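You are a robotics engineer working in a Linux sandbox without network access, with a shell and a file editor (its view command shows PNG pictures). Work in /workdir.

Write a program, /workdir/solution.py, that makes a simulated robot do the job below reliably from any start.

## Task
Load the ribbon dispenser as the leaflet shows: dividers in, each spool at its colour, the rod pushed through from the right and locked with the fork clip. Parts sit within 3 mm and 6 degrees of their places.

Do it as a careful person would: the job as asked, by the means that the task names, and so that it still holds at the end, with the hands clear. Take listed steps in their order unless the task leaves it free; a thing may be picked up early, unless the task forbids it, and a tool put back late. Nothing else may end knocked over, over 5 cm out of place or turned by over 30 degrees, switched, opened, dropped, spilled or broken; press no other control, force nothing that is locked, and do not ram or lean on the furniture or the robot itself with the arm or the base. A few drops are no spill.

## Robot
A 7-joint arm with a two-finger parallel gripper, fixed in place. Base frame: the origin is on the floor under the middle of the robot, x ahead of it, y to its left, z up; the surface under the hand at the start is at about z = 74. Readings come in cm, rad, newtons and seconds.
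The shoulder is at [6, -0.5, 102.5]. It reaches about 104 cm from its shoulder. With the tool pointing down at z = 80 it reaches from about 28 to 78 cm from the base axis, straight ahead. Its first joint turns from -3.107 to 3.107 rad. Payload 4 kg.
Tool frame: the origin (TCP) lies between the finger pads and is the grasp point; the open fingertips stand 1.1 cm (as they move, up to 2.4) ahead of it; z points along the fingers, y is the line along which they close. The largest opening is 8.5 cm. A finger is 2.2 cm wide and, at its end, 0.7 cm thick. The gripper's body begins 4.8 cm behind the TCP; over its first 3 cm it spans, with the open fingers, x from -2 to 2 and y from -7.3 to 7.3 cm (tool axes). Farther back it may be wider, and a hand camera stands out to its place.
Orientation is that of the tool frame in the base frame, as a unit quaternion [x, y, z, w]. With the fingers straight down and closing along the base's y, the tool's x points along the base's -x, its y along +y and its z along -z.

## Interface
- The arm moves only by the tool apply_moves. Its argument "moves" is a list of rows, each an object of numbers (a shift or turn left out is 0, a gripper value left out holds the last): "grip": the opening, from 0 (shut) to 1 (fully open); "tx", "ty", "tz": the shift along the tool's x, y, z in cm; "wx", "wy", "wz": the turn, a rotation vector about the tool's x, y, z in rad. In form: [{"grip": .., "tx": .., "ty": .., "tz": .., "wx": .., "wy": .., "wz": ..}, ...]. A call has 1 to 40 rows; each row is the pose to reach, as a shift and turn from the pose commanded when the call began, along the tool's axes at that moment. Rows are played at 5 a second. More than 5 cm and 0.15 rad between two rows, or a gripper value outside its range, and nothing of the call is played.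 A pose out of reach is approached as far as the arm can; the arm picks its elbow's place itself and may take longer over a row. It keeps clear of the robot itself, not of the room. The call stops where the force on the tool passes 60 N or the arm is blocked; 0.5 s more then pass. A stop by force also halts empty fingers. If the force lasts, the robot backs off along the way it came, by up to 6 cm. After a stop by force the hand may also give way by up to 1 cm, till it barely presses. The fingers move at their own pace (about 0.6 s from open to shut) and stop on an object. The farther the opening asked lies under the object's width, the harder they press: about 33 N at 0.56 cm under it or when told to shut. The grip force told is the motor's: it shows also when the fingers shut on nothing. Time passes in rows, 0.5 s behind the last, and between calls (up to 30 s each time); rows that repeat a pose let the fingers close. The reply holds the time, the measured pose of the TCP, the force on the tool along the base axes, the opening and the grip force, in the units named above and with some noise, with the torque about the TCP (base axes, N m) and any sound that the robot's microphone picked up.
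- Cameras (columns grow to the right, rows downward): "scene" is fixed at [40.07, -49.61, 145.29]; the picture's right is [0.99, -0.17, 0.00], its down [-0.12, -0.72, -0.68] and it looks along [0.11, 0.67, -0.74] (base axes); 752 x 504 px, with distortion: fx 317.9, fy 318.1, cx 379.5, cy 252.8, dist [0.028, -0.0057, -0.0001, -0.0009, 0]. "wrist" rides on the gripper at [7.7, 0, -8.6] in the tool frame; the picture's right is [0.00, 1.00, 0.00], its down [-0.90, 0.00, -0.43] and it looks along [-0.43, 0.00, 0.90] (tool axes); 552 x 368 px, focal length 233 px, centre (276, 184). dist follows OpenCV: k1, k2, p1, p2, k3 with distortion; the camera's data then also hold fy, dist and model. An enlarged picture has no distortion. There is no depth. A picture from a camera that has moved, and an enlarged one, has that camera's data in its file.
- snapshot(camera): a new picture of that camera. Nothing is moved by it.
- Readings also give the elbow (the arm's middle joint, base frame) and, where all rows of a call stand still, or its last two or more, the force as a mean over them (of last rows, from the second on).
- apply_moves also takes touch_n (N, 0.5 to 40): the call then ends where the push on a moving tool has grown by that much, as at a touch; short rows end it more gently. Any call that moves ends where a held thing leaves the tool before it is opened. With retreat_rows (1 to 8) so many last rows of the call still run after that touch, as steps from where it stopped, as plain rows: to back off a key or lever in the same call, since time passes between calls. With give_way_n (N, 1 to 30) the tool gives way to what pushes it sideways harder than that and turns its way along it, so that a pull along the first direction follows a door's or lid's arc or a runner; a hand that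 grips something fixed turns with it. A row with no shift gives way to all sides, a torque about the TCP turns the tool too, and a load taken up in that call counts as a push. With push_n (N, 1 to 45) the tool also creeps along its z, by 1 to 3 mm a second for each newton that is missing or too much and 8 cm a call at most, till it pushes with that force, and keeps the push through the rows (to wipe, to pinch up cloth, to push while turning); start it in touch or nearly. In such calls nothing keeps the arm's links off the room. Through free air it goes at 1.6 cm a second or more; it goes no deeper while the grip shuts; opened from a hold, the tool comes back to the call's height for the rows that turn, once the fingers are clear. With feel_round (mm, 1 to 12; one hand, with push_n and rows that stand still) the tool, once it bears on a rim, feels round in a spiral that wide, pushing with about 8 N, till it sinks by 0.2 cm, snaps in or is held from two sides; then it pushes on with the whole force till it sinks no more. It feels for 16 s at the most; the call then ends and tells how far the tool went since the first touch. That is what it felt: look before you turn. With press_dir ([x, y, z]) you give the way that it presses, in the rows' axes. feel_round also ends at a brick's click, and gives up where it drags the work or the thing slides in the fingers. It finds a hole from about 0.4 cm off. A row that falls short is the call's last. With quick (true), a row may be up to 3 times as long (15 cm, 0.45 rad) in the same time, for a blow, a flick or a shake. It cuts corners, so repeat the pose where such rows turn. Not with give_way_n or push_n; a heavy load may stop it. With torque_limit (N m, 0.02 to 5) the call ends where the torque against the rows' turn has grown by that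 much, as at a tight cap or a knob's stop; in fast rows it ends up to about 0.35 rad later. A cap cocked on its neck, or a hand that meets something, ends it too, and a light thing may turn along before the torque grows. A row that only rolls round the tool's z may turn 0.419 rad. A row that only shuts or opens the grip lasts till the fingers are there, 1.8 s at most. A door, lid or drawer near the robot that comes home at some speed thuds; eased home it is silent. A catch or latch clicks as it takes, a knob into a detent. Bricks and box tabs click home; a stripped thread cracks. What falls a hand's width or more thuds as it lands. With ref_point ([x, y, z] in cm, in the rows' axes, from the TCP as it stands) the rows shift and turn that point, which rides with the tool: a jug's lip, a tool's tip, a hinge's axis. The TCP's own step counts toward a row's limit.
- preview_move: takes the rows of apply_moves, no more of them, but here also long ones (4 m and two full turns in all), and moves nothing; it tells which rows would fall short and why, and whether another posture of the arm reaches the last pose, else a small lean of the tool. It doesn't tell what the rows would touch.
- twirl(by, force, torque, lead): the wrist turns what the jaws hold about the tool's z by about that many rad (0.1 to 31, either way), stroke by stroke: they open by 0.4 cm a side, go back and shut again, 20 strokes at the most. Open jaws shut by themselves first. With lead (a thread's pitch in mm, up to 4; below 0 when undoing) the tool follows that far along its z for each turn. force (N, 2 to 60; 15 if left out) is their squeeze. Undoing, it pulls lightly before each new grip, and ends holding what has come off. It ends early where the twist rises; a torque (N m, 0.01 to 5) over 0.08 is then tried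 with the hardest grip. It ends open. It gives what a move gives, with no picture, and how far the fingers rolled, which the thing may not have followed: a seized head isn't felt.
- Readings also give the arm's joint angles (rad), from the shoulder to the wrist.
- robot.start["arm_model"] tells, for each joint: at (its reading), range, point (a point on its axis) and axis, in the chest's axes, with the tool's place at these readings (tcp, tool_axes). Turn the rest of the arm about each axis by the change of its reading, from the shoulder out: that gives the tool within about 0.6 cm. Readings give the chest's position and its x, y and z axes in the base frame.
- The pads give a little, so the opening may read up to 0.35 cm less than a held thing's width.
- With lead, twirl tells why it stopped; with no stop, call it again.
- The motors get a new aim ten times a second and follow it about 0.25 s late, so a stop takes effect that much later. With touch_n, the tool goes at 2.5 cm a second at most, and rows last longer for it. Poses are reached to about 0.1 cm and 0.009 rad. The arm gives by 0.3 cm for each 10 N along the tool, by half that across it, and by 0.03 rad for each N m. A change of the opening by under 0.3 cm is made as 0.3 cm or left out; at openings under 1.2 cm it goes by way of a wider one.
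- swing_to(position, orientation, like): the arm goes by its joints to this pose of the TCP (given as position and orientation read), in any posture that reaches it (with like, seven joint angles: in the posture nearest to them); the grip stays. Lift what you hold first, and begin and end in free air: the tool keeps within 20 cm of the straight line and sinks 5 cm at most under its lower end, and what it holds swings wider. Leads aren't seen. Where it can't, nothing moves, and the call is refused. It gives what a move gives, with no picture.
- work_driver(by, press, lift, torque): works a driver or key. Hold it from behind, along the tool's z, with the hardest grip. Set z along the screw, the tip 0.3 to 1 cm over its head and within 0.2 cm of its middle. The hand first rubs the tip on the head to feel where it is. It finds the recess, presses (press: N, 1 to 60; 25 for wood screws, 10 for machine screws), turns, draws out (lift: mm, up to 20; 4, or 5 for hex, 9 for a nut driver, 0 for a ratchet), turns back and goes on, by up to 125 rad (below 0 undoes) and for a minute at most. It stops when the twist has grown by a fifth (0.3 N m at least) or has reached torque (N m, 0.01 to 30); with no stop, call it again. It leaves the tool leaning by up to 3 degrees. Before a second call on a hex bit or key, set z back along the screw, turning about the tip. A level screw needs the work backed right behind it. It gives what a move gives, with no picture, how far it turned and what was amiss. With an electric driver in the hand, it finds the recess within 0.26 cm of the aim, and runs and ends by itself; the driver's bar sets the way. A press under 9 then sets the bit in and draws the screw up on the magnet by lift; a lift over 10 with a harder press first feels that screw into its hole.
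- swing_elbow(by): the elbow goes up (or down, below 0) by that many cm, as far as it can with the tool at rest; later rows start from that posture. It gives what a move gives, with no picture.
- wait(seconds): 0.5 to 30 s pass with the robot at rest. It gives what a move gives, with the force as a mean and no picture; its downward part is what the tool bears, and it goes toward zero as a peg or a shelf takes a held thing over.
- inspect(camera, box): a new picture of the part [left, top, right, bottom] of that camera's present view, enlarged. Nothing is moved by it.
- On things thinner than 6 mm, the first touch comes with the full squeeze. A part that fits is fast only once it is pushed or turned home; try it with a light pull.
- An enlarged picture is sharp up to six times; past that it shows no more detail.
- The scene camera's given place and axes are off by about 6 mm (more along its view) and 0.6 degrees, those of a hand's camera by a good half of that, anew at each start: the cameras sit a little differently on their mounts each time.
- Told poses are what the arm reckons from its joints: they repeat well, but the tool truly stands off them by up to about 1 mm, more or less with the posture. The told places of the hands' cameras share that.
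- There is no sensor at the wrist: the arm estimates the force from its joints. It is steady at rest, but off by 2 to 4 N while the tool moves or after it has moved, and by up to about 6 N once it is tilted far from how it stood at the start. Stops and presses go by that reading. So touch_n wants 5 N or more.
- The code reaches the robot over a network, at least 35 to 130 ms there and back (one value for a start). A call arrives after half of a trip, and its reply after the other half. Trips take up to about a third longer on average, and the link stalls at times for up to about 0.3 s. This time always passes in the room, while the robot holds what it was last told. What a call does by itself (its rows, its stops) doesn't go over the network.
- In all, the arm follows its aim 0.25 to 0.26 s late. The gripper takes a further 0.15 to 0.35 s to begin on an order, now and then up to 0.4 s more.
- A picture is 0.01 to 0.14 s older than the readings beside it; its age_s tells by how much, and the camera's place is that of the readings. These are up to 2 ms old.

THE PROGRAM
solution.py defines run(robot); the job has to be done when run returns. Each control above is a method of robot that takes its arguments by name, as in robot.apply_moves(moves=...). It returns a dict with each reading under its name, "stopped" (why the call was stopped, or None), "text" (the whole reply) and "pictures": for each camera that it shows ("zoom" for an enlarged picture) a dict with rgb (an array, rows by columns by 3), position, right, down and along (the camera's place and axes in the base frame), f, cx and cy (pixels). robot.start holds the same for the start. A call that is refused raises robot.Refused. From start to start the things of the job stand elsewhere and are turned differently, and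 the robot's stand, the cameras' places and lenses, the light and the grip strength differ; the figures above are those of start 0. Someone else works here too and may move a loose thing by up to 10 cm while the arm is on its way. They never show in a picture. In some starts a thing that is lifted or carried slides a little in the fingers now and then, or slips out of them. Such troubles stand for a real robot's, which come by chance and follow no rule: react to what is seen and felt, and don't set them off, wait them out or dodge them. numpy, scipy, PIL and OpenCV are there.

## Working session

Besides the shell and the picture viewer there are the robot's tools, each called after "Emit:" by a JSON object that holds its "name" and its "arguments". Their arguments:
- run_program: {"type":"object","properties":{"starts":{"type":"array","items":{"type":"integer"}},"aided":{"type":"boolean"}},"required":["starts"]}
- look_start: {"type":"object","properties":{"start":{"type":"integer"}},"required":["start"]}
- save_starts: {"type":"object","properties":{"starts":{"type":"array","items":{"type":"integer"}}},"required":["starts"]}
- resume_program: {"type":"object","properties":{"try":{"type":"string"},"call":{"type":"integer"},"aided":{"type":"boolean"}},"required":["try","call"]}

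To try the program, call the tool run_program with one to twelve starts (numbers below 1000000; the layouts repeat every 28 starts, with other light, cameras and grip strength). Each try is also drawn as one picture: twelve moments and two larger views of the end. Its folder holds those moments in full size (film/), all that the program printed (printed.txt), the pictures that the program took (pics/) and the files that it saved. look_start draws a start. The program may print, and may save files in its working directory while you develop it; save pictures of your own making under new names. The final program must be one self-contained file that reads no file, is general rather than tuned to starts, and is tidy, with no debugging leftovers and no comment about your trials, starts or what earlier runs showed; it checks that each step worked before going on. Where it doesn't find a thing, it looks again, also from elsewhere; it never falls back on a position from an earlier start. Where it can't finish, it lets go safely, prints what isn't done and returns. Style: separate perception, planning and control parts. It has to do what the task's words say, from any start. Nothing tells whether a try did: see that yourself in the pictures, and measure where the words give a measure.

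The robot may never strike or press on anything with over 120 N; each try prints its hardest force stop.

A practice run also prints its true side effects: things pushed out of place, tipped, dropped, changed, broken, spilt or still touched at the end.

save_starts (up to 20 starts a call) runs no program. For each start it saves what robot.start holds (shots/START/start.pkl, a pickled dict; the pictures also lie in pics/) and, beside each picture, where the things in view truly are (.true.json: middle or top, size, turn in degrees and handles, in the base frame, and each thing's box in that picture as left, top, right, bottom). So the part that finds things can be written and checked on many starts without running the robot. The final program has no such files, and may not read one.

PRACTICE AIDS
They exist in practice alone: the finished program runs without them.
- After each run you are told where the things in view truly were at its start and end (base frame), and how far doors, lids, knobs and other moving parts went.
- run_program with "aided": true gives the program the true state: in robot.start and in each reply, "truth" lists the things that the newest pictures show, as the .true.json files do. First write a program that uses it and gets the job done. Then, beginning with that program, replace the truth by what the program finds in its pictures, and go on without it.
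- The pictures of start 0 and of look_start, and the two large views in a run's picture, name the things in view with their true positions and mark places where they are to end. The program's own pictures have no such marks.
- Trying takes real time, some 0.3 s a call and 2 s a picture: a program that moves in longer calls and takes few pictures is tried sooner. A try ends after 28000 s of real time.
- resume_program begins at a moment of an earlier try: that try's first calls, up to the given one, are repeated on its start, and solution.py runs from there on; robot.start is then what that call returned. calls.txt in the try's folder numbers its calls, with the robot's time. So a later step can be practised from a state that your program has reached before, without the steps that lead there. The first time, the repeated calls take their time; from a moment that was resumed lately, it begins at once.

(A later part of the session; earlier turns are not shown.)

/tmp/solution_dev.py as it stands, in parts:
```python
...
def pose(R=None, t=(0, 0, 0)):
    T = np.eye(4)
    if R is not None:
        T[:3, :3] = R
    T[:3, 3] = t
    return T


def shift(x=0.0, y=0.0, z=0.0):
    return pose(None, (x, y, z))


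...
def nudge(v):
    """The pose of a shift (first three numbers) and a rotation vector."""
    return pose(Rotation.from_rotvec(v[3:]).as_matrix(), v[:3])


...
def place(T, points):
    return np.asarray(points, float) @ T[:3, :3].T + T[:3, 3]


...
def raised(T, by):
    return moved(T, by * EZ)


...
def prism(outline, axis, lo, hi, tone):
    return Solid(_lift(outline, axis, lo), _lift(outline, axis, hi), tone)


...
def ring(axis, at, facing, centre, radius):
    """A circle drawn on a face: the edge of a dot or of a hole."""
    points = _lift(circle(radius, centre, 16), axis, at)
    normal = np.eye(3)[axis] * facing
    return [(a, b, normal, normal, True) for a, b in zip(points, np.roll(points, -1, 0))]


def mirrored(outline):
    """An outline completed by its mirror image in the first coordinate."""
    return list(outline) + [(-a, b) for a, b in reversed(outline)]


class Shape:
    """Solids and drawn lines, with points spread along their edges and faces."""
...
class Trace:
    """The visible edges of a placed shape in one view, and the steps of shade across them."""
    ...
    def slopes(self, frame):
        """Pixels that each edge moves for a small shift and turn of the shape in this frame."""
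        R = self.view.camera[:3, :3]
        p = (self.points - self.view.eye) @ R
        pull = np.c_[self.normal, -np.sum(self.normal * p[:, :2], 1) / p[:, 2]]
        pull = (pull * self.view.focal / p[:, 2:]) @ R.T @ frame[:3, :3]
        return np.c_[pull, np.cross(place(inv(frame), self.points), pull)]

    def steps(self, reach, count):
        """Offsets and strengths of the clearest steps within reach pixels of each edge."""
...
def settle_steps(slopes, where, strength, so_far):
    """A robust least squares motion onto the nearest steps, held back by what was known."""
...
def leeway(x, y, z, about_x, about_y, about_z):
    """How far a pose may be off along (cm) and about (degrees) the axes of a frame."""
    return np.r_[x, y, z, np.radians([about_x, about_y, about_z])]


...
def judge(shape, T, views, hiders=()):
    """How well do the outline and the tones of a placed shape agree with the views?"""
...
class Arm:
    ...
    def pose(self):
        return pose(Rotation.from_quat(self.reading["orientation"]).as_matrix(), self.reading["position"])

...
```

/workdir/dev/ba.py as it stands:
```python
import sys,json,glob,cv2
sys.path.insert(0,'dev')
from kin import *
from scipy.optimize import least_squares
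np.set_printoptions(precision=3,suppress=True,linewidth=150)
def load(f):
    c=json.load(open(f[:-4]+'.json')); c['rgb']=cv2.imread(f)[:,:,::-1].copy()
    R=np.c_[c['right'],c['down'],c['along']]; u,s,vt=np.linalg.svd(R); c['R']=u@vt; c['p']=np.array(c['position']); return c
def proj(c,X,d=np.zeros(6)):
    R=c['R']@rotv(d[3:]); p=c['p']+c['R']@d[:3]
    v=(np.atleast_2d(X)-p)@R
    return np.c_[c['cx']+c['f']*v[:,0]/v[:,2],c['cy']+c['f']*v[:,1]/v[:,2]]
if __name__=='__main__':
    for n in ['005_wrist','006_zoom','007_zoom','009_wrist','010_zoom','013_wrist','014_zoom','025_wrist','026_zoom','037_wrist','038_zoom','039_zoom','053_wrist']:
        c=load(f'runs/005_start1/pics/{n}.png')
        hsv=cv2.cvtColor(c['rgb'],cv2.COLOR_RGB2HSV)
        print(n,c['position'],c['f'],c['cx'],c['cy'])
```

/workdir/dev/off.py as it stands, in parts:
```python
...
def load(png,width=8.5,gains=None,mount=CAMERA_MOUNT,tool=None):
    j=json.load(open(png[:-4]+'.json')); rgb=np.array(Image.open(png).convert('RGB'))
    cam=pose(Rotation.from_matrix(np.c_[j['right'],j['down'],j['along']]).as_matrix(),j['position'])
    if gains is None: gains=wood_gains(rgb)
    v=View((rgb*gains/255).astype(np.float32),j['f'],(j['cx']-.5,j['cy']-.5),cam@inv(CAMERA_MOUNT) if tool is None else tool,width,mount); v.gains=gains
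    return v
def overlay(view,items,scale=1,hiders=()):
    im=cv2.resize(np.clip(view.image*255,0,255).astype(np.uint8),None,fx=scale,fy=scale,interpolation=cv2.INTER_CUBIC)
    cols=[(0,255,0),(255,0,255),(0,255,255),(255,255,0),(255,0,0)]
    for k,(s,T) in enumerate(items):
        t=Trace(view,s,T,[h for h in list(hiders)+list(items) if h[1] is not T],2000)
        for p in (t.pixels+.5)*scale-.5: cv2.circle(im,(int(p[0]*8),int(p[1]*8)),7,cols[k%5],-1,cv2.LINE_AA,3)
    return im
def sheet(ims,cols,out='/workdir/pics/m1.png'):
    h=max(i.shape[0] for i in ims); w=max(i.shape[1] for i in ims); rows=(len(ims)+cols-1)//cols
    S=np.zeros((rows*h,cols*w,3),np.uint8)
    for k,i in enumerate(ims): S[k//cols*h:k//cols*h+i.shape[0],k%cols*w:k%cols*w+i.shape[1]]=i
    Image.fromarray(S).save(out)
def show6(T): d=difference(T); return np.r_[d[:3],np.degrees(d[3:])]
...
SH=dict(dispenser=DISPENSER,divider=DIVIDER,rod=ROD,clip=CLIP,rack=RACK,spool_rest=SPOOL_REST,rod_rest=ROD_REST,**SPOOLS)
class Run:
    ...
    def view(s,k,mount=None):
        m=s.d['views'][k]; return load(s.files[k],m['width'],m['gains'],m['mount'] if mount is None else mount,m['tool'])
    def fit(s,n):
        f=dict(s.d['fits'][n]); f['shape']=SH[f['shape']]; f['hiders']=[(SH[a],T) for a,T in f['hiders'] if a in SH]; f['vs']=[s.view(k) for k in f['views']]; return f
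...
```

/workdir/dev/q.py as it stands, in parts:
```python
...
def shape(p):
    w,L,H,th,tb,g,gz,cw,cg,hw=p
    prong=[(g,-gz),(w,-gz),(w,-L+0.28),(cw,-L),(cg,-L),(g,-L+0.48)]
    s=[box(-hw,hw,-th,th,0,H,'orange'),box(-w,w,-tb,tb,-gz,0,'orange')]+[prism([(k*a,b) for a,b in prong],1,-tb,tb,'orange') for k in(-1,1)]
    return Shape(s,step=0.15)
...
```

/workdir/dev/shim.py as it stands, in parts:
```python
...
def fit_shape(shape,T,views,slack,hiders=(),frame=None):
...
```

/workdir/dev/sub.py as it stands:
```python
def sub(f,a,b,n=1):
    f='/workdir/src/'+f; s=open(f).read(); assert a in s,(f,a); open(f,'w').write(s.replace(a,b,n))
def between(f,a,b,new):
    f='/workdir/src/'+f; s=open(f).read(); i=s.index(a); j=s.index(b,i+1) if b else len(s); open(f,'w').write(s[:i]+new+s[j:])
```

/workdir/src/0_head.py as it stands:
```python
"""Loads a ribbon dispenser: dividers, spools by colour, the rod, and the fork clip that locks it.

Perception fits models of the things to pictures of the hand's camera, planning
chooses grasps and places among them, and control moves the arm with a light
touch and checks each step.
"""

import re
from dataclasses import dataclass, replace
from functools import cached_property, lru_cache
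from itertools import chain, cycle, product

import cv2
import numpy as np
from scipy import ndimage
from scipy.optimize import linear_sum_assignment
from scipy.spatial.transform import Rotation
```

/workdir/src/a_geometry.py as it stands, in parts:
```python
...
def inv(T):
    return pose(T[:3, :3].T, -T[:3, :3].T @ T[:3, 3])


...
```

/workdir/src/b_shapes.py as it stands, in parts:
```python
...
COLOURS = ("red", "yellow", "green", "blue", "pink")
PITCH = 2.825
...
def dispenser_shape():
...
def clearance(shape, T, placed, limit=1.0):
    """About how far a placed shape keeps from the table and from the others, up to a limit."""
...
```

```bash
cd /workdir && sed -n 104,406p src/g_plan.py
```

```text
@dataclass(eq=False)
class Grasp:
    tool: np.ndarray  # in the part's frame
    width: float
    opening: float
    cost: float
    to_seat: bool = True


def pinch(point, approach, closing, width, depth):
    """The tool pose that has a point on the pads' middle line, so far behind the fingertips."""
    R = np.c_[np.cross(closing, approach), closing, approach]
    return pose(R, point - R[:, 2] * (finger_reach(width) - depth))


def slanted_pinch(z, far_face, slant, width):
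    """Pads on the sides of a flat part, slanted out of its plane, down to its far face."""
    T = pinch(np.array([0, 0, z]), turn(EX, slant)[:3, :3] @ -EZ, EX, width, 0)
    into, tip = np.sign(slant) * EY, finger_reach(width)
    low_side = np.sign(T[:3, 0] @ into) * min((90 - abs(slant)) / 35, 1)
    T = T @ shift(-0.95 * low_side, 0, 0.15)
    corners = place(T, [(-1.09, 0, tip), (1.09, 0, tip)])
    return moved(T, into * (far_face - (corners @ into).max()))


@lru_cache(maxsize=None)
def grasps_of(kind):
    """The ways to hold a part, apart from those that its symmetries give."""
    def about(axis, degrees):
        return turn(axis, degrees)[:3, :3] @ -EZ

    def both(angles):
        return sorted({s * a for a in angles for s in (-1, 1)})

    if kind == "divider":
        return ([Grasp(pinch(np.array([0, 0, z]), about(EY, a), EY, 0.37, depth), 0.37, opening,
                       abs(a) / 40 + cost, abs(a) < 50)
                 for a in both((0, 8, 14, 20, 28, 40, 60, 85))
                 for z, depth, opening, cost in ((4.1, 1.1, 1.7, 0), (4.6, 0.7, 1.5, 0.7), (4.6, 0.2, 1.3, 1.5))]
                + [Grasp(slanted_pinch(4.35, 0.14, a, 2.36), 2.36, 3.5, 1.5 + abs(abs(a) - 45) / 30, abs(a) < 60)
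                   for a in both((35, 45, 55, 70, 90))]
                + [Grasp(slanted_pinch(0.85, 0.14, a, 5.8), 5.8, 7.0, 4, False) for a in both((70, 90))]
                + [Grasp(pinch(np.array([x, 0, z]), about(EY, a), EY, 0.37, 0.3), 0.37, 1.4, 4, False)
                   for x, z, angles in ((2.2, 1, (60, 90, 135, 180)), (-2.2, 1, (-60, -90, -135, 180)),
                                        (0, 0.7, (150, 180, -150))) for a in angles])
    if kind == "spool":
        return ([Grasp(pinch(np.zeros(3), about(EX, a), EX, 4.9, 0.5 + abs(a) / 50), 4.9, opening,
                       abs(a) / 15 + cost, a == 0)
                 for a in both((0, 15, 30)) for opening, cost in ((6.8, 0), (5.7, 0.5))]
                + [Grasp(slanted_pinch(0, 0.9, a, 4.9), 4.9, opening, 2 + abs(abs(a) - 45) / 30 + cost, False)
                   for a in both((35, 45, 55, 70, 90)) for opening, cost in ((6.8, 0), (5.7, 0.5))])
    if kind == "rod":
        return ([Grasp(pinch(np.array([0, -1.6, 0]), about(EX, 18), -EX, 2.36, 0.45), 2.36, 4.0, 0)]
                + [Grasp(pinch(np.array([0, y, 0]), about(EX, a), s * EX, width, 0.4), width, width + 1.3,
                         2 + abs(a) / 20 + y / 10, False)
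                   for y, width in ((-1.25, 2.36), (2.5, 1.0), (6, 1.0), (9, 1.0))
                   for a in both((0, 20)) for s in (-1, 1)])
    return ([Grasp(slanted_pinch(z, 0.5, a, 2.94), 2.94, opening, abs(abs(a) - 45) / 20 + cost + z - 0.8, abs(a) < 62)
             for a in both((35, 40, 45, 52, 60, 75, 90)) for z in (0.8, 1.3) for opening, cost in ((4.4, 0), (3.6, 0.6))]
            + [Grasp(slanted_pinch(z, far_face, a, 2.94), 2.94, 4.0, cost, False)
               for z in (-1, -2.5, -3.7) for a in both((70, 90)) for far_face, cost in ((0.8, 3), (0.15, 4))]
            + [Grasp(pinch(np.array([0, 0, 0.9]), about(EY, a), EY, 1.16, 0.4), 1.16, 2.4, 2.5 + abs(a) / 40, abs(a) < 50)
               for a in both((0, 20, 45, 70, 90))])


def symmetries(kind):
    """The turns that leave a part looking the same."""
    flips = [np.eye(4)] if kind == "rod" else [np.eye(4), turn(EZ, 180)]
    rolls = range(0, 360, 10) if kind in ("rod", "spool") else [0]
    return [turn(EY, roll) @ flip for roll in rolls for flip in flips]


@dataclass(eq=False)
class Target:
    """A place for a part, which it enters from so far off along a way."""
    pose: np.ndarray
    way: np.ndarray
    standoff: float
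    fixture: Thing = None
    is_final: bool = False
    cost: float = 0.0


@dataclass
class Plan:
    pick: np.ndarray
    grasp: Grasp
    target: Target


def pose_cost(T):
    lean = angle_between(T[:3, 2], -EZ)
    return np.inf if lean > 65 else strain(T) + (lean / 40) ** 2


def hand_room(T, widths, placed):
    """The least gap that the fingers, at these openings, and the hand's body keep."""
    return min([clearance(fingers_shape(width), T, placed, 0.6) for width in widths]
               + [clearance(hand_body_shape(), T, placed, 1.3) - 0.7])


def pick_cost(scene, part, T, grasp):
    """What it costs to come down on a part at this tool pose; infinite if the hand has no room."""
    others = scene.placed(part)
    lifted = [(part.shape, raised(part.pose, 0.1))]
    if strain(raised(T, 9)) == np.inf or hand_room(T, [grasp.width], others) < -0.08:
        return np.inf
    room = min(hand_room(raised(T, h), [grasp.opening], others + lifted) for h in (0.15, 1.2, 3, 6))
    return np.inf if room < 0.08 else 2 * (0.6 - room)


def place_cost(scene, part, T, grasp, target):
    """What it costs to bring the hand to this tool pose along the target's way, and off it."""
    others = scene.placed(part)
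    far = moved(T, target.way * target.standoff)
    if max(strain(raised(far, 6)), strain(raised(T, 6))) == np.inf:
        return np.inf
    room = hand_room(T, [grasp.width, release_opening(grasp)], others)
    for U in (moved(T, target.way * 1.5), (T + far) / 2, far, raised(far, 4), raised(T, 2), raised(T, 5)):
        if room > -0.08:
            room = min(room, hand_room(U, [release_opening(grasp)], others))
    return np.inf if room <= -0.08 else strain(far) + 2 * (0.6 - room)


def release_opening(grasp):
    return min(grasp.opening, grasp.width + 1.1)


def cheapest(options, true_cost, patience=60):
    """Of (rough cost, option) pairs, the option that costs least once the rest of its cost is added."""
    best, choice = np.inf, None
    for k, (cost, option) in enumerate(sorted((o for o in options if o[0] < np.inf), key=lambda o: o[0])):
        if cost >= best or (choice is not None and k > patience):
            break
        cost += true_cost(option)
        if cost < best:
            best, choice = cost, option
    return best, choice


def plan_place(scene, part, grasp, targets):
    """The best target for a part in this grasp: (cost, (target, turn of the part in it))."""
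    options = [(target.cost + pose_cost(target.pose @ turned @ grasp.tool), (target, turned))
               for target in targets if grasp.to_seat or not target.is_final
               for turned in symmetries(part.kind)
               if (target.pose @ turned @ grasp.tool)[2, 2] < -0.4]
    return cheapest(options, lambda o: place_cost(scene, part, o[0].pose @ o[1] @ grasp.tool, grasp, o[0]), 6)


def levelled(part):
    """The pose of a flat part that leans sideways, as if its raised side lay as low as the other."""
    x, _, z = part.pose[:3, :3].T
    level = unit(np.cross(EZ, z))
    level *= np.sign(level @ x)
    return raised(pose(np.c_[level, np.cross(z, level), z], part.pose[:3, 3]), -abs(x[2]) * part.shape.high[0])


def pick_frames(part):
    """The frames in which to lay out a part's grasps, with their costs; level pads miss no thin edge."""
    if part.kind in ("rod", "spool"):
        return [(pose(facing(part.pose[:3, 1], 0)[:3, :3], part.pose[:3, 3]), 0)]
    if abs(part.pose[2, 1]) > 0.9 and abs(part.pose[2, 0]) > 0.06:
        return [(levelled(part), 0), (part.pose, 1.5)]
    return [(part.pose, 0)]


def plan_pick(scene, part, onward_cost):
    """The best way to take a part, given what each grasp costs afterwards: (tool pose, grasp)."""
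    tools = [(P @ turned @ grasp.tool, grasp, cost) for P, cost in pick_frames(part)
             for grasp in grasps_of(part.kind) for turned in symmetries(part.kind)]
    options = [(cost + grasp.cost + pose_cost(T), (T, grasp)) for T, grasp, cost in tools if T[2, 2] < -0.4]
    onward_cost = lru_cache(maxsize=None)(onward_cost)

    def rest_of_cost(option):
        onward = onward_cost(option[1])
        return onward + pick_cost(scene, part, *option) if onward < np.inf else np.inf

    return cheapest(options, rest_of_cost, 25)[1]


def plan_transfer(scene, part, targets):
    places = {}

    def onward_cost(grasp):
        cost, places[grasp] = plan_place(scene, part, grasp, targets)
        return cost

    pick = plan_pick(scene, part, onward_cost)
    return pick and Plan(*pick, places[pick[1]][0])


def free_spot(scene, part, offsets):
    """A point of the table, near the middle of the bench, with room at these offsets from it."""
    spots = scene.bare_spots
    for shape, T in scene.placed(part):
        spots = spots[shape.depth(place(inv(T), spots + EZ * 0.5)) > 1]
    if not len(spots):
        return None
    grid = np.round(spots[:, :2] - spots[:, :2].min(0)).astype(int) + 1
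    bare = np.zeros(grid.max(0) + 2, bool)
    bare[tuple(grid.T)] = True
    room = ndimage.distance_transform_edt(bare)
    least = np.min([ndimage.map_coordinates(room, (grid + offset[:2]).T, order=0) for offset in offsets], axis=0)
    score = np.minimum(least, 8) - 0.12 * np.abs(np.hypot(*spots[:, :2].T) - 57)
    score -= 0.04 * np.linalg.norm(spots - scene.dispenser.pose[:3, 3], axis=1)
    return spots[score.argmax()] if least[score.argmax()] > 3 else None


def table_targets(scene, part, upright=False):
    """Places on the bare table from which a part is easy to take in the grasp that seats it."""
    lying = {"rod": shift(0, -7, KNOB_RADIUS - 0.03) @ turn(EX, -2.4),
             "clip": shift(0, 0, 0.58) @ turn(EX, 85.5),
             "divider": shift(0, 2.6, 0.185) @ turn(EX, 90),
             "spool": shift(z=SPOOL_RADIUS) if upright else shift(z=SPOOL_HALF) @ turn(EX, 90)}[part.kind]
    targets = []
    for degrees in (0, 25, -25, 50, -50, 90, -90):
        if part is scene.rod:
            R = turn(EZ, heading(scene.dispenser.pose[:3, 0]) + degrees)
            spot = free_spot(scene, part, [R[:3, 1] * y for y in (-9, -4, 0, 5, 10)])
        else:
            spot = free_spot(scene, part, [np.zeros(3)])
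            R = None if spot is None else turn(EZ, heading(spot - SHOULDER) + degrees - 90)
        if spot is not None:
            targets.append(Target(shift(*spot) @ R @ lying, EZ, 2.0, cost=abs(degrees) / 50))
    return targets


def rest_targets(scene, part):
    """The free places for a part in the rest that it came from."""
    rest = {"divider": scene.rack, "spool": scene.spool_rest}.get(part.kind)
    if rest is None or rest.pose is None:
        return []
    others = scene.placed(part, rest)
    return [Target(T, EZ, 2.5, rest) for T in scene.seats(rest, part)[::3]
            if clearance(part.shape, raised(T, 1.5), others, 1.8) > 1.5]


def leads_on(scene, part, target):
    """Could a part that is set down there be taken on to its seat?"""
    before, part.pose = part.pose, target.pose
    plan = plan_transfer(scene, part, final_targets(scene, part))
    part.pose = before
    return plan is not None


def stopovers(scene, part, use_rest=True):
    """Lists of places, best first, where a part can be set down to be taken in a better grasp."""
    if use_rest:
        yield [target for target in rest_targets(scene, part) if leads_on(scene, part, target)]
    for upright in (True, False) if part.kind == "spool" else (False,):
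        yield [target for target in table_targets(scene, part, upright) if leads_on(scene, part, target)]


def final_targets(scene, part):
    """The seat in the dispenser that a part goes to next."""
    seat = scene.vacant(scene.homes(part), part)[:1]
    if part is scene.rod:
        return [Target(T, -T[:3, 1], ROD_LENGTH + 1.5, scene.dispenser, True) for T in seat]
    standoff = {"divider": 3.5, "spool": 6.5, "clip": 5.3}[part.kind]
    return [Target(T, EZ, standoff, scene.dispenser, True) for T in seat]


def due_parts(scene):
    """The parts that may go in next, in the leaflet's order; one that lies in the way comes first."""
    waiting = [part for part in scene.parts if not scene.is_home(part)]
    return sorted((part for part in waiting if part.kind == waiting[0].kind),
                  key=lambda part: part.pose is None or not scene.in_dispenser(part))


def plan_part(scene, part):
    """How to take a part to its seat, or else to a stopover."""
    for targets in chain([final_targets(scene, part)], stopovers(scene, part)):
        plan = plan_transfer(scene, part, targets)
        if plan:
            return plan
    return None


def next_part(scene):
    """The part to take next: one that can be reached, if there is such."""
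    due = due_parts(scene)
    found = [part for part in due if part.pose is not None]
    if not found:
        raise Setback(f"the {due[0].name} was not found")
    return next((part for part in found[:-1] if plan_part(scene, part)), found[-1])


def plan_put(scene, part, grasp, misses):
    """Where the held part goes: its seat, after some misses a stopover, at last any bare spot."""
    first = [final_targets(scene, part)] if misses < 3 and part in due_parts(scene) else []
    for targets in chain(first, stopovers(scene, part, misses < 5), [table_targets(scene, part)]):
        _, choice = plan_place(scene, part, grasp, targets)
        if choice:
            target, turned = choice
            return replace(target, pose=target.pose @ turned)
    raise Setback(f"there is no room for the {part.name}")


def plan_press(scene):
    """The tool pose that has the shut fingertips on the clip's head."""
    head = place(scene.clip.pose, (0, 0, CLIP_HEAD))
    tools = [pinch(head, -EZ, side * scene.dispenser.pose[:3, k], 0, 0) for k in (0, 1) for side in (-1, 1)]
    return min(tools, key=lambda T: strain(T) + strain(raised(T, 6)))
```

```bash
cd /workdir && awk '/^pick @537/{f=1} f' runs/018_start33/log.txt | cut -c1-150 | grep -v "look_over\|find_fix" | head -40; awk '/^pick @514/{f=1} f' runs/018_start27/log.txt | cut -c1-150 | grep -v "look_over\|find_fix" | head -20; sed -n 21,40p src/e_find.py
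```

```text
pick @537 t749 clip
   fit#576 measure clip [216, 217] d [-0.02 -0.15 0.08 | -2.6 0.3 6.0] e0.61 t0.98 s1.00
   plan w2.9 o4.4 c1.2 tool [67.15 10.88 77.03 lean 30 final True cpu 0.8
   fit#578 measure clip [216, 217, 218] d [0.08 0.16 -0.21 | -0.0 -0.0 0.3] e0.67 t0.98 s1.00
   glide @545 touch off [0.33 0.05 0.62] F [0.7, 0.9, 0.8] 
SETBACK @547 the fingers missed the clip
take_stock @549 t769 
   find_loose clip #610 [67.56 14.49 74.29 | 83.2 -17.3 -18.6] e0.58 t0.99 s1.00
pick @573 t799 clip
   fit#612 measure clip [231, 232] d [-0.02 -0.35 0.13 | 2.6 -1.3 2.0] e0.56 t0.99 s1.00
   plan w2.9 o4.4 c0.0 tool [66.85 13.11 76.65 lean 42 final True cpu 0.5
   fit#614 measure clip [231, 232, 233] d [0.06 0.03 -0.36 | -0.0 0.0 -0.5] e0.62 t0.99 s1.00
   fit#616 measure_held clip [234] d [-0.38 0.01 0.62 | 3.1 0.9 -2.1] e0.65 t1.00 s1.00
put @584 t816 clip
   fit#617 measure_held clip [235, 236] d [0.01 0.04 0.03 | 0.9 -0.6 0.9] e0.82 t0.98 s0.81
   fit#618 measure_fixture dispenser [235, 236] d [0.01 -0.16 0.15 | 0.0 0.0 -0.4] e0.74 t0.45 s0.43
   glide @592 touch off [0.13 0.08 0.84] F [0.9, -0.3, 2.5] 
let_go @592 t829 lean 46 left [0.04 -0.13 0.12 | -0.1 0.8 -0.2]
   fit#619 measure_fixture dispenser [237] d [0.06 0.03 0.06 | 0.0 0.0 -0.0] e0.64 t0.57 s0.51
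   fit#620 measure clip [237] d [0.06 -0.02 -0.12 | -0.3 0.6 -0.5] e0.64 t0.99 s0.75
finish @596 t833 
cpu 95 calls 598 pics 238
def is_convincing(part, fit):
    edges, tones = LEAST_EDGES_AND_TONES[part.kind]
    return fit.edges > edges and fit.tones > tones


def grounded(shape, fit, views, hiders):
    """The fit of a part that lies on the table, whose height is known better than the views tell it."""
    height = place(fit.pose, shape.corners)[:, 2].min() - TABLE_Z
    if height > 0.25:
        return fit
    T = raised(fit.pose, -height)
    return fit_shape(shape, T, views, leeway(0.3, 0.3, 0, 0, 0, 2), hiders, shift(*place(T, shape.middle)))


def slack_of(part, along, degrees):
    """The leeway of a part, which has none about the axis of a round one."""
    swing = degrees * min(4 / part.shape.radius, 1)
    return leeway(along, along, along, swing, 0 if part.kind in ("spool", "rod") else degrees, swing)
```

```bash
cd /workdir && cat > /tmp/t.py <<'E'
exec(open('/workdir/dev/off.py').read())
ims=[]
for name,ns in (('018_start33',(578,)),('018_start27',(481,517))):
    R=Run(name)
    for n in ns:
        f=R.fit(n); print(name,n,'clip',show6(f['pose']),'mid',place(f['pose'],CLIP.middle),'low %.2f'%place(f['pose'],CLIP.corners)[:,2].min(),'clear %.2f'%clearance(CLIP,raised(f['pose'],0),[h for h in f['hiders'] if h[0] is RACK]),[show6(T) for s,T in f['hiders'] if s is RACK])
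        print('   corners z',np.sort(place(f['pose'],CLIP.corners)[:,2])[:8])
        near=[h for h in f['hiders'] if h[0] in (RACK,DISPENSER)]
        for v in f['vs']: ims.append(overlay(v,[(f['shape'],f['pose'])]+near,1,[]))
sheet(ims,3)
E
python3 /tmp/t.py; grep -n "clip" all.txt | sed -n '6p;21p;27p;28p' | cut -c1-150
```

```text
018_start33 578 clip [ 68.17  12.4   74.69  83.49 -22.99  -2.94] mid [68.63 13.86 74.6 ] low 73.79 clear -0.21 [array([73.12,  1.98, 73.64,  0.  ,  0.  ,  2.45])]
   corners z [73.79 73.88 73.88 73.91 74.04 74.04 74.06 74.14]
018_start27 481 clip [73.33 14.65 74.72 87.96  4.   16.35] mid [72.99 16.15 74.65] low 73.95 clear -0.05 [array([ 78.08,   4.85,  73.81,   0.  ,   0.  , 177.2 ])]
   corners z [73.95 74.01 74.13 74.15 74.23 74.24 74.24 74.29]
018_start27 517 clip [73.51 14.72 74.63 87.56  7.19 17.06] mid [73.1  16.2  74.56] low 73.90 clear -0.12 [array([ 78.23,   4.87,  73.8 ,   0.  ,   0.  , 176.65])]
   corners z [73.9  73.97 74.07 74.07 74.14 74.18 74.18 74.19]
84:     orange fork clip [68.6, 13.9, 74.8] [1.2, 3.0, 6.4] -36.0 85 [73.6, 76.0]
315:     orange fork clip [72.8, 4.3, 74.7] [1.2, 3.0, 6.4] -104.0 92 [74.0, 75.4]
410:     orange fork clip [72.8, 21.6, 75.4] [1.2, 3.0, 6.4] -30.0 105 [74.0, 76.8]
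426:     orange fork clip [72.7, 15.8, 74.7] [1.2, 3.0, 6.4] -3.0 85 [73.6, 75.9]
```

View /workdir/pics/m1.png

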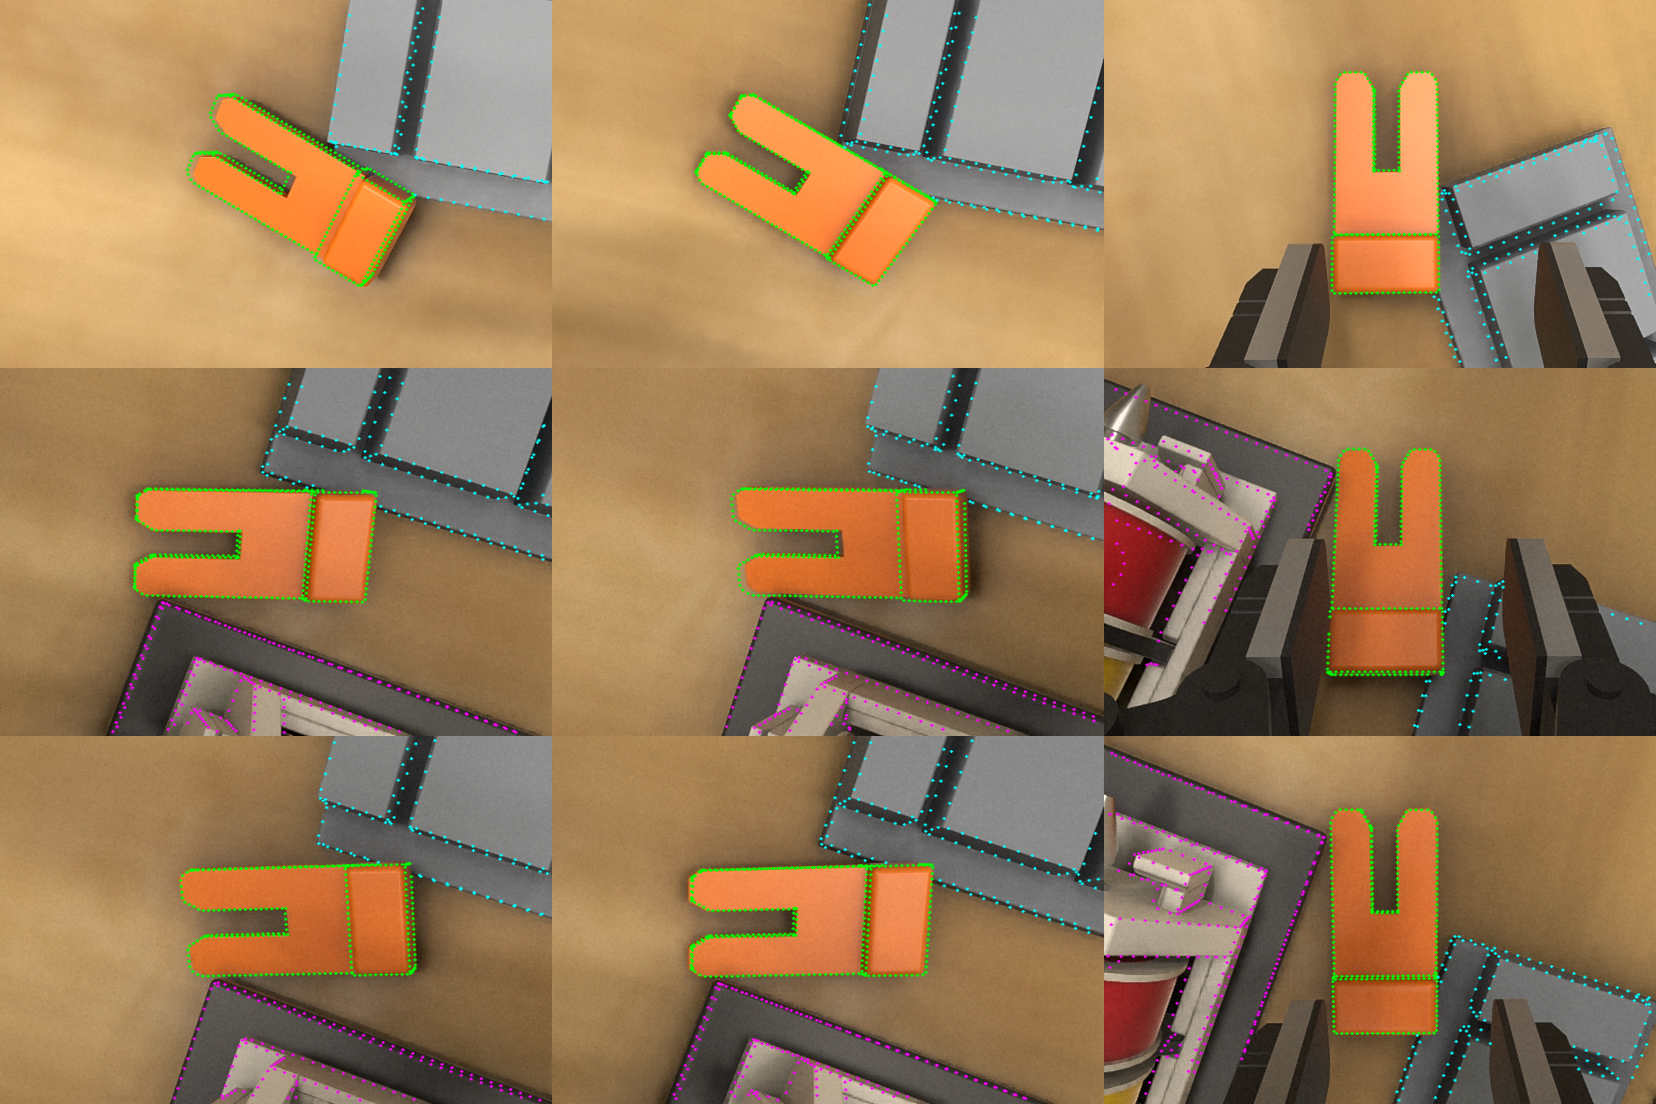

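```bash
cd /workdir && cat > dev/bundle.py <<'E'
exec(open('/workdir/dev/off.py').read())
def gather(R,last):
    out=[];seen=set()
    for n,f in enumerate(R.d['fits']):
        if f['shape']!='dispenser' or max(f['views'])>last or min(f['views'])<2: continue
        if judge(DISPENSER,f['pose'],[R.view(f['views'][0])],[(SH[a],U) for a,U in f['hiders'] if a in SH]).edges<0.55: continue
        for k in f['views']:
            if k not in seen and R.d['views'][k]['tool'][2,3]<100:
                seen.add(k); out.append((k,R.view(k),[(SH[a],U) for a,U in f['hiders'] if a in SH],f['pose']))
    return out
def bundle(items,mount,T,free_scale=True):
    slack=np.r_[leeway(.3,.3,.5,.5,.5,.5),leeway(.5,.5,.3,.15,.15,2),np.ones(3)*(0.02 if free_scale else 1e-6)]
    s=np.zeros(15)
    for it in range(5):
        parts=[]
        for k,v,h,_ in items:
            v.camera=v.tool@mount; U=T.copy(); U[:3,:3]=T[:3,:3]
            t=Trace(v,DISPENSER,T,h,300)
            if not len(t): continue
            sl=t.slopes(T); loc=place(inv(T),t.points)
            S=np.c_[-t.slopes(v.camera),sl,sl[:,:3]*loc]*slack
            w,st=t.steps(7,7); parts.append((S,w-(S[:,12:]@s[12:])[:,None],st))
        S,w,st=map(np.vstack,zip(*parts))
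        m=settle_steps(S,w,st,s); s+=m
        mount,T=mount@nudge((m*slack)[:6]),T@nudge((m*slack)[6:12])
    return mount,T,(s*slack)[12:]
if __name__=='__main__':
  for name,last in (('018_start33',130),('018_start12',60),('018_start27',60),('018_start18',70)):
    R=Run(name); items=gather(R,last); T=items[-1][3]; m0=R.d['views'][-1]['mount']
    print(name,len(items),'run',show6(inv(CAMERA_MOUNT)@m0))
    for fs in (False,True):
        m,U,sc=bundle(items,m0,T,fs); print('    ',show6(inv(CAMERA_MOUNT)@m),'z %.2f'%U[2,3],'scale %',sc*100)
E
python3 dev/bundle.py; grep -n -i "dispenser" all.txt | head -3 | cut -c1-200; grep -n "rest" all.txt | head -3 | cut -c1-200; head -30 dev/dims.py | cut -c1-200
```

```text
018_start33 28 run [ 0.01  0.2  -0.12 -0.19 -0.   -0.06]
     [ 0.06  0.19 -0.45 -0.44 -0.22  0.37] z 74.09 scale % [0. 0. 0.]
     [ 0.05  0.1  -0.55 -0.69 -0.18  0.33] z 74.02 scale % [0.85 1.17 0.65]
018_start12 18 run [ 0.11  0.23 -0.02  0.36 -0.15  0.1 ]
     [ 0.12  0.1  -0.05  0.03 -0.11 -0.13] z 73.92 scale % [-0.  0.  0.]
     [ 0.07  0.09 -0.25 -0.1  -0.03 -0.02] z 73.97 scale % [0.72 0.88 0.98]
018_start27 18 run [ 0.12  0.3  -0.04  0.15 -0.03  0.15]
     [ 0.09  0.21  0.08  0.1   0.08 -0.01] z 73.78 scale % [0. 0. 0.]
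     [ 0.06  0.28 -0.48 -0.14  0.09  0.02] z 74.21 scale % [0.92 1.02 0.62]
018_start18 21 run [-0.17  0.32 -0.31  0.03  0.11 -0.06]
     [-0.18  0.29 -0.43 -0.19  0.17 -0.1 ] z 74.02 scale % [0. 0. 0.]
     [-0.19  0.22 -0.53 -0.36  0.2  -0.07] z 73.99 scale % [0.66 0.85 0.61]
2:     white ribbon dispenser [65.8, -8.4, 76.9] [20.5, 9.2, 5.9] -86.0 0 [74.0, 79.9]
16:     white ribbon dispenser [61.6, -5.9, 76.9] [20.5, 9.2, 5.9] -94.0 0 [74.0, 79.9]
30:     white ribbon dispenser [66.2, -7.5, 76.9] [20.5, 9.2, 5.9] -80.0 0 [74.0, 79.9]
14:     spool rest [52.8, 5.8, 74.6] [27.0, 5.2, 1.2] -106.0 0 [74.0, 75.2]
28:     spool rest [45.3, 6.7, 74.6] [27.0, 5.2, 1.2] -79.0 0 [74.0, 75.2]
42:     rod rest [62.1, -31.6, 75.4] [15.0, 4.0, 2.8] -127.0 0 [74.0, 76.8]
# parametric fit of the dimensions
import sys; sys.path.insert(0,'dev')
exec(open('src/0_head.py').read()+open('src/a_geometry.py').read())
from ba import load,least_squares
import meas
np.set_printoptions(precision=3,suppress=True,linewidth=150)
def camT(c,d): return pose(c['R'],c['p'])@nudge(d)
def pr(c,T,X):
    v=place(inv(T),X); return np.c_[c['cx']+c['f']*v[:,0]/v[:,2],c['cy']+c['f']*v[:,1]/v[:,2]]-0.5
def alledges(m):
    return [e for s in m[0] for e in s.edges]+list(m[1])
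def fit(model,P,poses,views,fixed=(),rng=(6,4,3,2,2),name='x',free_pose=[0,1,5],sig=0.1,GL=1e-4,VS=1):
    keys=[k for k in P if k not in fixed]
    cs=[load(f'runs/005_start1/pics/{n:03d}_zoom.png') if isinstance(n,int) else load(n) for n in views]
    x=np.r_[[P[k] for k in keys],np.zeros(6*len(poses)),np.zeros(6*len(cs)+6)]; x0=x.copy()
    nk=len(keys); npz=6*len(poses)
    sg=np.r_[[sig]*nk,np.tile([[0.1,0.1,0.1,.05,.05,.05][i] if i in free_pose else 1e-4 for i in range(6)],len(poses)),np.tile(VS*np.array([.015,.015,.015,.0005,.0005,.0005]),len(cs)),np.array([.3,.3,
    def unpack(x):
        Q=dict(P); Q.update(zip(keys,x[:nk]))
        return Q,[T@nudge(x[nk+6*i:nk+6*i+6]) for i,T in enumerate(poses)],[camT(c,meas.d+x[-6:]+x[nk+npz+6*i:nk+npz+6*i+6]) for i,c in enumerate(cs)]
    for r in rng:
        Q,Ts,Cs=unpack(x); m=model(Q); S=Shape(*m,step=0.15); E=alledges(m)
        A=np.array([e[0] for e in E]); B=np.array([e[1] for e in E])
        L=np.linalg.norm(B-A,axis=1).clip(1e-6); U=(B-A)/L[:,None]
        eid=[];fr=[]
        for p,al in zip(S.point,S.along):
            t=np.clip(((p-A)*U).sum(1)/L,0,1); dd=np.linalg.norm(A+(B-A)*t[:,None]-p,axis=1)+np.linalg.norm(U-al,axis=1); k=dd.argmin(); eid.append(k); fr.append(t[k])
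        eid=np.array(eid); fr=np.array(fr); obs=[]; ims=[]
        for ci,(c,C) in enumerate(zip(cs,Cs)):
            im=cv2.GaussianBlur(c['rgb'].astype(np.float32),(0,0),0.8); vis=cv2.resize(c['rgb'][:,:,::-1],None,fx=1.5,fy=1.5)
```

```bash
cd /workdir && sed -n '3p;8p;12p;13p;15p' all.txt | cut -c1-150; grep -m2 "divider rest" all.txt | cut -c1-150; cp -r src src_ctx4 && python3 - <<'E'
exec(open('dev/sub.py').read())
f='src/b_shapes.py'
between(f,'PITCH = 2.825','RACK_Y =','''PITCH = 2.85
FLOOR_Z, HOLE_Z, WALL_TOP, GUIDE_TOP, SIDE_TOP = 1.46, 4.03, 5.84, 4.03, 2.96
WALL_IN, WALL_OUT, GUIDE_IN = 6.93, 7.72, 8.28
BAY_Y = [PITCH * k for k in (2, 1, 0, -1, -2)]
SLOT_Y = [PITCH * k for k in (1.5, 0.5, -0.5, -1.5)]
FLOOR_DOTS, FRONT_DOTS = [(0, FLOOR_Z + 0.05)], [(-4.0, 0.95), (-3.46, 2.18)]  # x and z
''')
between(f,'def dispenser_shape','def divider_shape','''def dispenser_shape():
    wall = mirrored([(3.41, FLOOR_Z), (3.41, SIDE_TOP), (1.4, WALL_TOP)])
    block = mirrored([(1.18, FLOOR_Z), (1.18, 2.66), (1.11, SIDE_TOP)])
    solids = [box(-4.53, 4.53, -9.9, 10.4, 0.3, 0.9, "dark"),
              box(-3.41, 3.41, -WALL_OUT, 9.01, 0.9, FLOOR_Z, "white")]
    lines = []
    for s in (-1, 1):
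        solids += [prism(wall, 1, s * WALL_IN, s * WALL_OUT, "white"),
                   box(s * 3.01, s * 3.41, -WALL_IN, WALL_IN, FLOOR_Z, SIDE_TOP, "white"),
                   box(s * 0.88, s * 2.1, GUIDE_IN, 8.675, FLOOR_Z, GUIDE_TOP, "white"),
                   box(s * 1.56, s * 2.1, WALL_OUT, GUIDE_IN, FLOOR_Z, GUIDE_TOP - 0.1, "white")]
        solids += [prism([(y + a, b) for a, b in block], 0, s * 2.61, s * 3.01, "white")
                   for y in BAY_Y]
        lines += ring(1, s * WALL_OUT, s, (0, HOLE_Z), 0.585)
        lines += ring(1, s * WALL_IN, -s, (0, HOLE_Z), 0.585)
    for y in BAY_Y:
        lines += ring(2, FLOOR_Z + 0.02, 1, (0, y), 0.745)
        lines += ring(2, 0.92, 1, (-4.0, y), 0.475)
        lines += ring(0, -3.43, -1, (y, 2.18), 0.575)
    return Shape(solids, lines, step=0.3)


''')
E
cat dev/sub.py; sed -n 8,22p src/b_shapes.py
cat > dev/bundle2.py <<'E'
__name__='x'
exec(open('/workdir/dev/bundle.py').read())
M={}
for name,last in (('018_start33',130),('018_start12',60),('018_start27',60),('018_start18',70),('016_start20',60),('016_start26',60),('016_start5',60)):
    R=Run(name); items=gather(R,last); T=items[-1][3]; m0=R.d['views'][-1]['mount']
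    m,U,sc=bundle(items,m0,T,True); print(name,len(items),'free ',show6(inv(CAMERA_MOUNT)@m),'z %.2f'%U[2,3],'scale %',sc*100)
    m,U,sc=bundle(items,m,U,False); print('              fixed',show6(inv(CAMERA_MOUNT)@m),'z %.2f'%U[2,3])
    M[name]=m
pickle.dump(M,open('/tmp/mounts.pkl','wb'))
E
python3 dev/bundle2.py
```

```text
     red ribbon spool [51.3, 0.6, 77.1] [4.9, 4.9, 2.2] 164.0 90 [74.6, 79.5]
     black divider [78.2, -1.5, 77.3] [0.4, 5.9, 5.4] -92.0 0 [74.6, 80.0]
     orange fork clip [64.7, 13.1, 74.5] [1.2, 3.0, 6.4] -145.0 85 [73.6, 75.3]
     spindle rod [45.3, -20.0, 76.5] [2.4, 2.4, 20.2] -32.0 90 [75.1, 77.8]
1 [38.39, 17.04, 99.96] [0.0, 1.0, 0.0, 0.0] [-0.01, -0.01, 102.5] [  5.45 -49.89 129.36] [ 0.7714  0.1991 -0.6044] 305.7
     divider rest [73.5, -3.8, 74.9] [22.4, 7.2, 1.8] -90.0 0 [74.0, 75.8]
     divider rest [73.0, 2.2, 74.9] [22.4, 7.2, 1.8] -88.0 0 [74.0, 75.8]
def sub(f,a,b,n=1):
    f='/workdir/src/'+f; s=open(f).read(); assert a in s,(f,a); open(f,'w').write(s.replace(a,b,n))
def between(f,a,b,new):
    f='/workdir/src/'+f; s=open(f).read(); i=s.index(a); j=s.index(b,i+1) if b else len(s); open(f,'w').write(s[:i]+new+s[j:])
# the rod (the leaflet's right) to the end with the guide for the clip.
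# --------------------------------------------------------------------------

TABLE_Z = 74.0
COLOURS = ("red", "yellow", "green", "blue", "pink")
PITCH = 2.825
FLOOR_Z, HOLE_Z, WALL_TOP, GUIDE_TOP, SIDE_TOP = 1.45, 4.0, 5.8, 4.0, 2.94
WALL_IN, WALL_OUT, GUIDE_IN = 6.865, 7.645, 8.2
BAY_Y = [PITCH * k for k in (2, 1, 0, -1, -2)]
SLOT_Y = [PITCH * k for k in (1.5, 0.5, -0.5, -1.5)]
FLOOR_DOTS, FRONT_DOTS = [(0, FLOOR_Z + 0.05)], [(-3.965, 0.95), (-3.43, 2.165)]  # x and z
RACK_Y = [4.5 * k for k in (-2, -1, 0, 1, 2)]
REST_FLOOR, RACK_TOP, ROD_REST_Z = 0.57, 1.72, 2.45
DIVIDER_TOP, SPOOL_SEAT_Z, SPOOL_REST_Z = 5.32, 3.95, 3.05
SPOOL_RADIUS, SPOOL_HALF = 2.465, 1.11
018_start33 28 free  [ 0.05  0.1  -0.55 -0.69 -0.18  0.33] z 74.02 scale % [0.85 1.17 0.65]
              fixed [ 0.06  0.18 -0.45 -0.44 -0.21  0.37] z 74.09
018_start12 18 free  [ 0.07  0.09 -0.25 -0.1  -0.03 -0.02] z 73.97 scale % [0.72 0.88 0.98]
              fixed [ 0.12  0.1  -0.06  0.01 -0.11 -0.13] z 73.93
018_start27 18 free  [ 0.06  0.28 -0.48 -0.14  0.09  0.02] z 74.21 scale % [0.92 1.02 0.62]
              fixed [ 0.06  0.32 -0.21  0.07  0.1  -0.02] z 74.09
018_start18 21 free  [-0.19  0.22 -0.53 -0.36  0.2  -0.07] z 73.99 scale % [0.66 0.85 0.61]
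              fixed [-0.18  0.28 -0.43 -0.21  0.19 -0.1 ] z 74.02
016_start20 17 free  [ 0.01 -0.27  0.23 -0.66 -0.12  0.17] z 73.97 scale % [0.98 0.93 0.31]
              fixed [ 0.03 -0.22  0.38 -0.49 -0.14  0.17] z 73.98
016_start26 20 free  [0.19 0.1  0.1  0.07 0.33 0.16] z 74.02 scale % [0.67 1.   0.61]
              fixed [0.16 0.17 0.21 0.28 0.39 0.16] z 74.06
016_start5 23 free  [ 0.06  0.11 -0.24 -0.2   0.31 -0.03] z 73.91 scale % [0.76 1.13 0.83]
              fixed [ 0.08  0.23 -0.15  0.04  0.27 -0.08] z 74.00Traceback (most recent call last):
  File "<stdin>", line 3, in <module>
  File "<string>", line 4, in between
FileNotFoundError: [Errno 2] No such file or directory: '/workdir/src/src/b_shapes.py'
```

```bash
cd /workdir && python3 - <<'E'
exec(open('dev/sub.py').read())
f='b_shapes.py'
between(f,'PITCH = 2.825','RACK_Y =','''PITCH = 2.85
FLOOR_Z, HOLE_Z, WALL_TOP, GUIDE_TOP, SIDE_TOP = 1.46, 4.03, 5.84, 4.03, 2.96
WALL_IN, WALL_OUT, GUIDE_IN = 6.93, 7.72, 8.28
BAY_Y = [PITCH * k for k in (2, 1, 0, -1, -2)]
SLOT_Y = [PITCH * k for k in (1.5, 0.5, -0.5, -1.5)]
FLOOR_DOTS, FRONT_DOTS = [(0, FLOOR_Z + 0.05)], [(-4.0, 0.95), (-3.46, 2.18)]  # x and z
''')
between(f,'def dispenser_shape','def divider_shape','''def dispenser_shape():
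    wall = mirrored([(3.41, FLOOR_Z), (3.41, SIDE_TOP), (1.4, WALL_TOP)])
    block = mirrored([(1.18, FLOOR_Z), (1.18, 2.66), (1.11, SIDE_TOP)])
    solids = [box(-4.53, 4.53, -9.9, 10.4, 0.3, 0.9, "dark"),
              box(-3.41, 3.41, -WALL_OUT, 9.01, 0.9, FLOOR_Z, "white")]
    lines = []
    for s in (-1, 1):
        solids += [prism(wall, 1, s * WALL_IN, s * WALL_OUT, "white"),
                   box(s * 3.01, s * 3.41, -WALL_IN, WALL_IN, FLOOR_Z, SIDE_TOP, "white"),
                   box(s * 0.88, s * 2.1, GUIDE_IN, 8.675, FLOOR_Z, GUIDE_TOP, "white"),
                   box(s * 1.56, s * 2.1, WALL_OUT, GUIDE_IN, FLOOR_Z, GUIDE_TOP - 0.1, "white")]
        solids += [prism([(y + a, b) for a, b in block], 0, s * 2.61, s * 3.01, "white")
                   for y in BAY_Y]
        lines += ring(1, s * WALL_OUT, s, (0, HOLE_Z), 0.585)
        lines += ring(1, s * WALL_IN, -s, (0, HOLE_Z), 0.585)
    for y in BAY_Y:
        lines += ring(2, FLOOR_Z + 0.02, 1, (0, y), 0.745)
        lines += ring(2, 0.92, 1, (-4.0, y), 0.475)
        lines += ring(0, -3.43, -1, (y, 2.18), 0.575)
    return Shape(solids, lines, step=0.3)


''')
E
python3 dev/bundle2.py
cat > dev/bundle3.py <<'E'
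exec(open('/workdir/dev/off.py').read())
M=pickle.load(open('/tmp/mounts.pkl','rb'))
def scale_fit(shape,T,vs,h,free):
    slack=np.r_[leeway(.5,.5,.5,2,2,2)*free,np.ones(3)*0.03]; s=np.zeros(9)
    F=T@shift(*shape.middle)
    for it in range(5):
        parts=[]
        for v in vs:
            t=Trace(v,shape,F@shift(*-shape.middle),h,400)
            if not len(t): continue
            sl=t.slopes(F); loc=place(inv(F),t.points); S=np.c_[sl,sl[:,:3]*loc]*slack
            w,st=t.steps(8,7); parts.append((S,w-(S[:,6:]@s[6:])[:,None],st))
        S,w,st=map(np.vstack,zip(*parts)); m=settle_steps(S,w,st,s); s+=m; F=F@nudge((m*slack)[:6])
    return F@shift(*-shape.middle),(s*slack)[6:]
res={}
for name in ('018_start33','018_start12','018_start27','018_start18'):
    R=Run(name); done=set()
    for n,f in enumerate(R.d['fits']):
        k=f['shape']; k='spool' if k in COLOURS else k
        if len(f['views'])<2 or min(f['views'])<6 or k=='dispenser' or f['frame'] is not None and len(f['views'])<3 or (k,tuple(f['views'])) in done: continue
        if sum(1 for d in done if d[0]==k)>=5 or max(R.d['views'][j]['tool'][2,3] for j in f['views'])>100: continue
        vs=[R.view(j,M[name]) for j in f['views']]; sh=SH[f['shape']]; h=[(SH[a],U) for a,U in f['hiders'] if a in SH]
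        g=fit_shape(sh,f['pose'],vs,leeway(.3,.3,.4,0,0,1),h,shift(*place(f['pose'],sh.middle)))
        if g.edges<0.55: continue
        done.add((k,tuple(f['views'])))
        T,sc=scale_fit(sh,g.pose,vs,h,np.array([1,1,1,0.01,0.01,1]) if k.endswith(('rest','rack')) else np.ones(6))
        res.setdefault(k,[]).append(np.r_[sc*100,T[2,3]-74,g.pose[2,3]-74,g.edges])
for k,v in res.items(): print(k,len(v),'scale% z z_unscaled e',np.median(v,0),'mad',np.median(np.abs(v-np.median(v,0)),0))
E
python3 dev/bundle3.py
```

```text
018_start33 14 free  [ 0.05 -0.02 -0.22 -0.64 -0.17  0.4 ] z 73.69 scale % [-0.26 -0.   -0.15]
              fixed [ 0.05 -0.09 -0.16 -0.72 -0.18  0.41] z 73.61
018_start12 9 free  [ 0.11  0.06 -0.24 -0.1  -0.17  0.24] z 73.90 scale % [0.22 0.34 0.7 ]
              fixed [ 0.12  0.06 -0.16 -0.08 -0.19  0.29] z 73.89
018_start27 14 free  [ 0.11  0.21 -0.24 -0.09 -0.    0.02] z 73.97 scale % [-0.14 -0.02  0.04]
              fixed [ 0.1   0.22 -0.3  -0.14  0.03  0.04] z 74.03
018_start18 12 free  [-0.2   0.26 -0.6  -0.25  0.22 -0.03] z 73.99 scale % [0.02 0.08 0.34]
              fixed [-0.22  0.26 -0.6  -0.29  0.27  0.02] z 74.02
016_start20 13 free  [-0.03 -0.21  0.14 -0.56 -0.01  0.15] z 74.03 scale % [ 0.16  0.08 -0.06]
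              fixed [-0.02 -0.23  0.17 -0.61 -0.02  0.16] z 74.02
016_start26 14 free  [ 0.18  0.07  0.1  -0.03  0.38  0.11] z 74.01 scale % [-0.13  0.   -0.09]
              fixed [ 0.18  0.06  0.09 -0.05  0.39  0.11] z 74.01
016_start5 18 free  [ 0.06  0.14 -0.33 -0.24  0.3   0.05] z 73.99 scale % [0.05 0.28 0.3 ]
              fixed [ 0.06  0.19 -0.38 -0.2   0.33  0.09] z 74.09
rack 16 scale% z z_unscaled e [ 0.29  0.39  2.21 -0.07  0.01  0.63] mad [0.2  0.16 0.79 0.08 0.05 0.02]
divider 18 scale% z z_unscaled e [ 0.94 -0.    1.92  0.51  0.56  0.62] mad [0.38 0.53 0.47 0.07 0.08 0.02]
spool 20 scale% z z_unscaled e [0.71 0.19 1.57 2.97 3.   0.74] mad [0.58 0.16 0.7  0.1  0.1  0.06]
spool_rest 15 scale% z z_unscaled e [ 0.65 -0.   -0.56 -0.14 -0.11  0.62] mad [0.59 0.15 0.8  0.13 0.07 0.07]
rod_rest 8 scale% z z_unscaled e [-0.3   1.54  2.07 -0.35 -0.34  0.61] mad [0.78 0.3  0.51 0.07 0.04 0.01]
rod 16 scale% z z_unscaled e [-0.52  0.98  1.28  2.36  2.33  0.69] mad [0.18 0.31 0.43 0.23 0.19 0.06]
clip 16 scale% z z_unscaled e [ 0.63 -1.13  0.65  0.57  0.55  0.66] mad [0.49 0.15 0.25 0.18 0.16 0.03]
```

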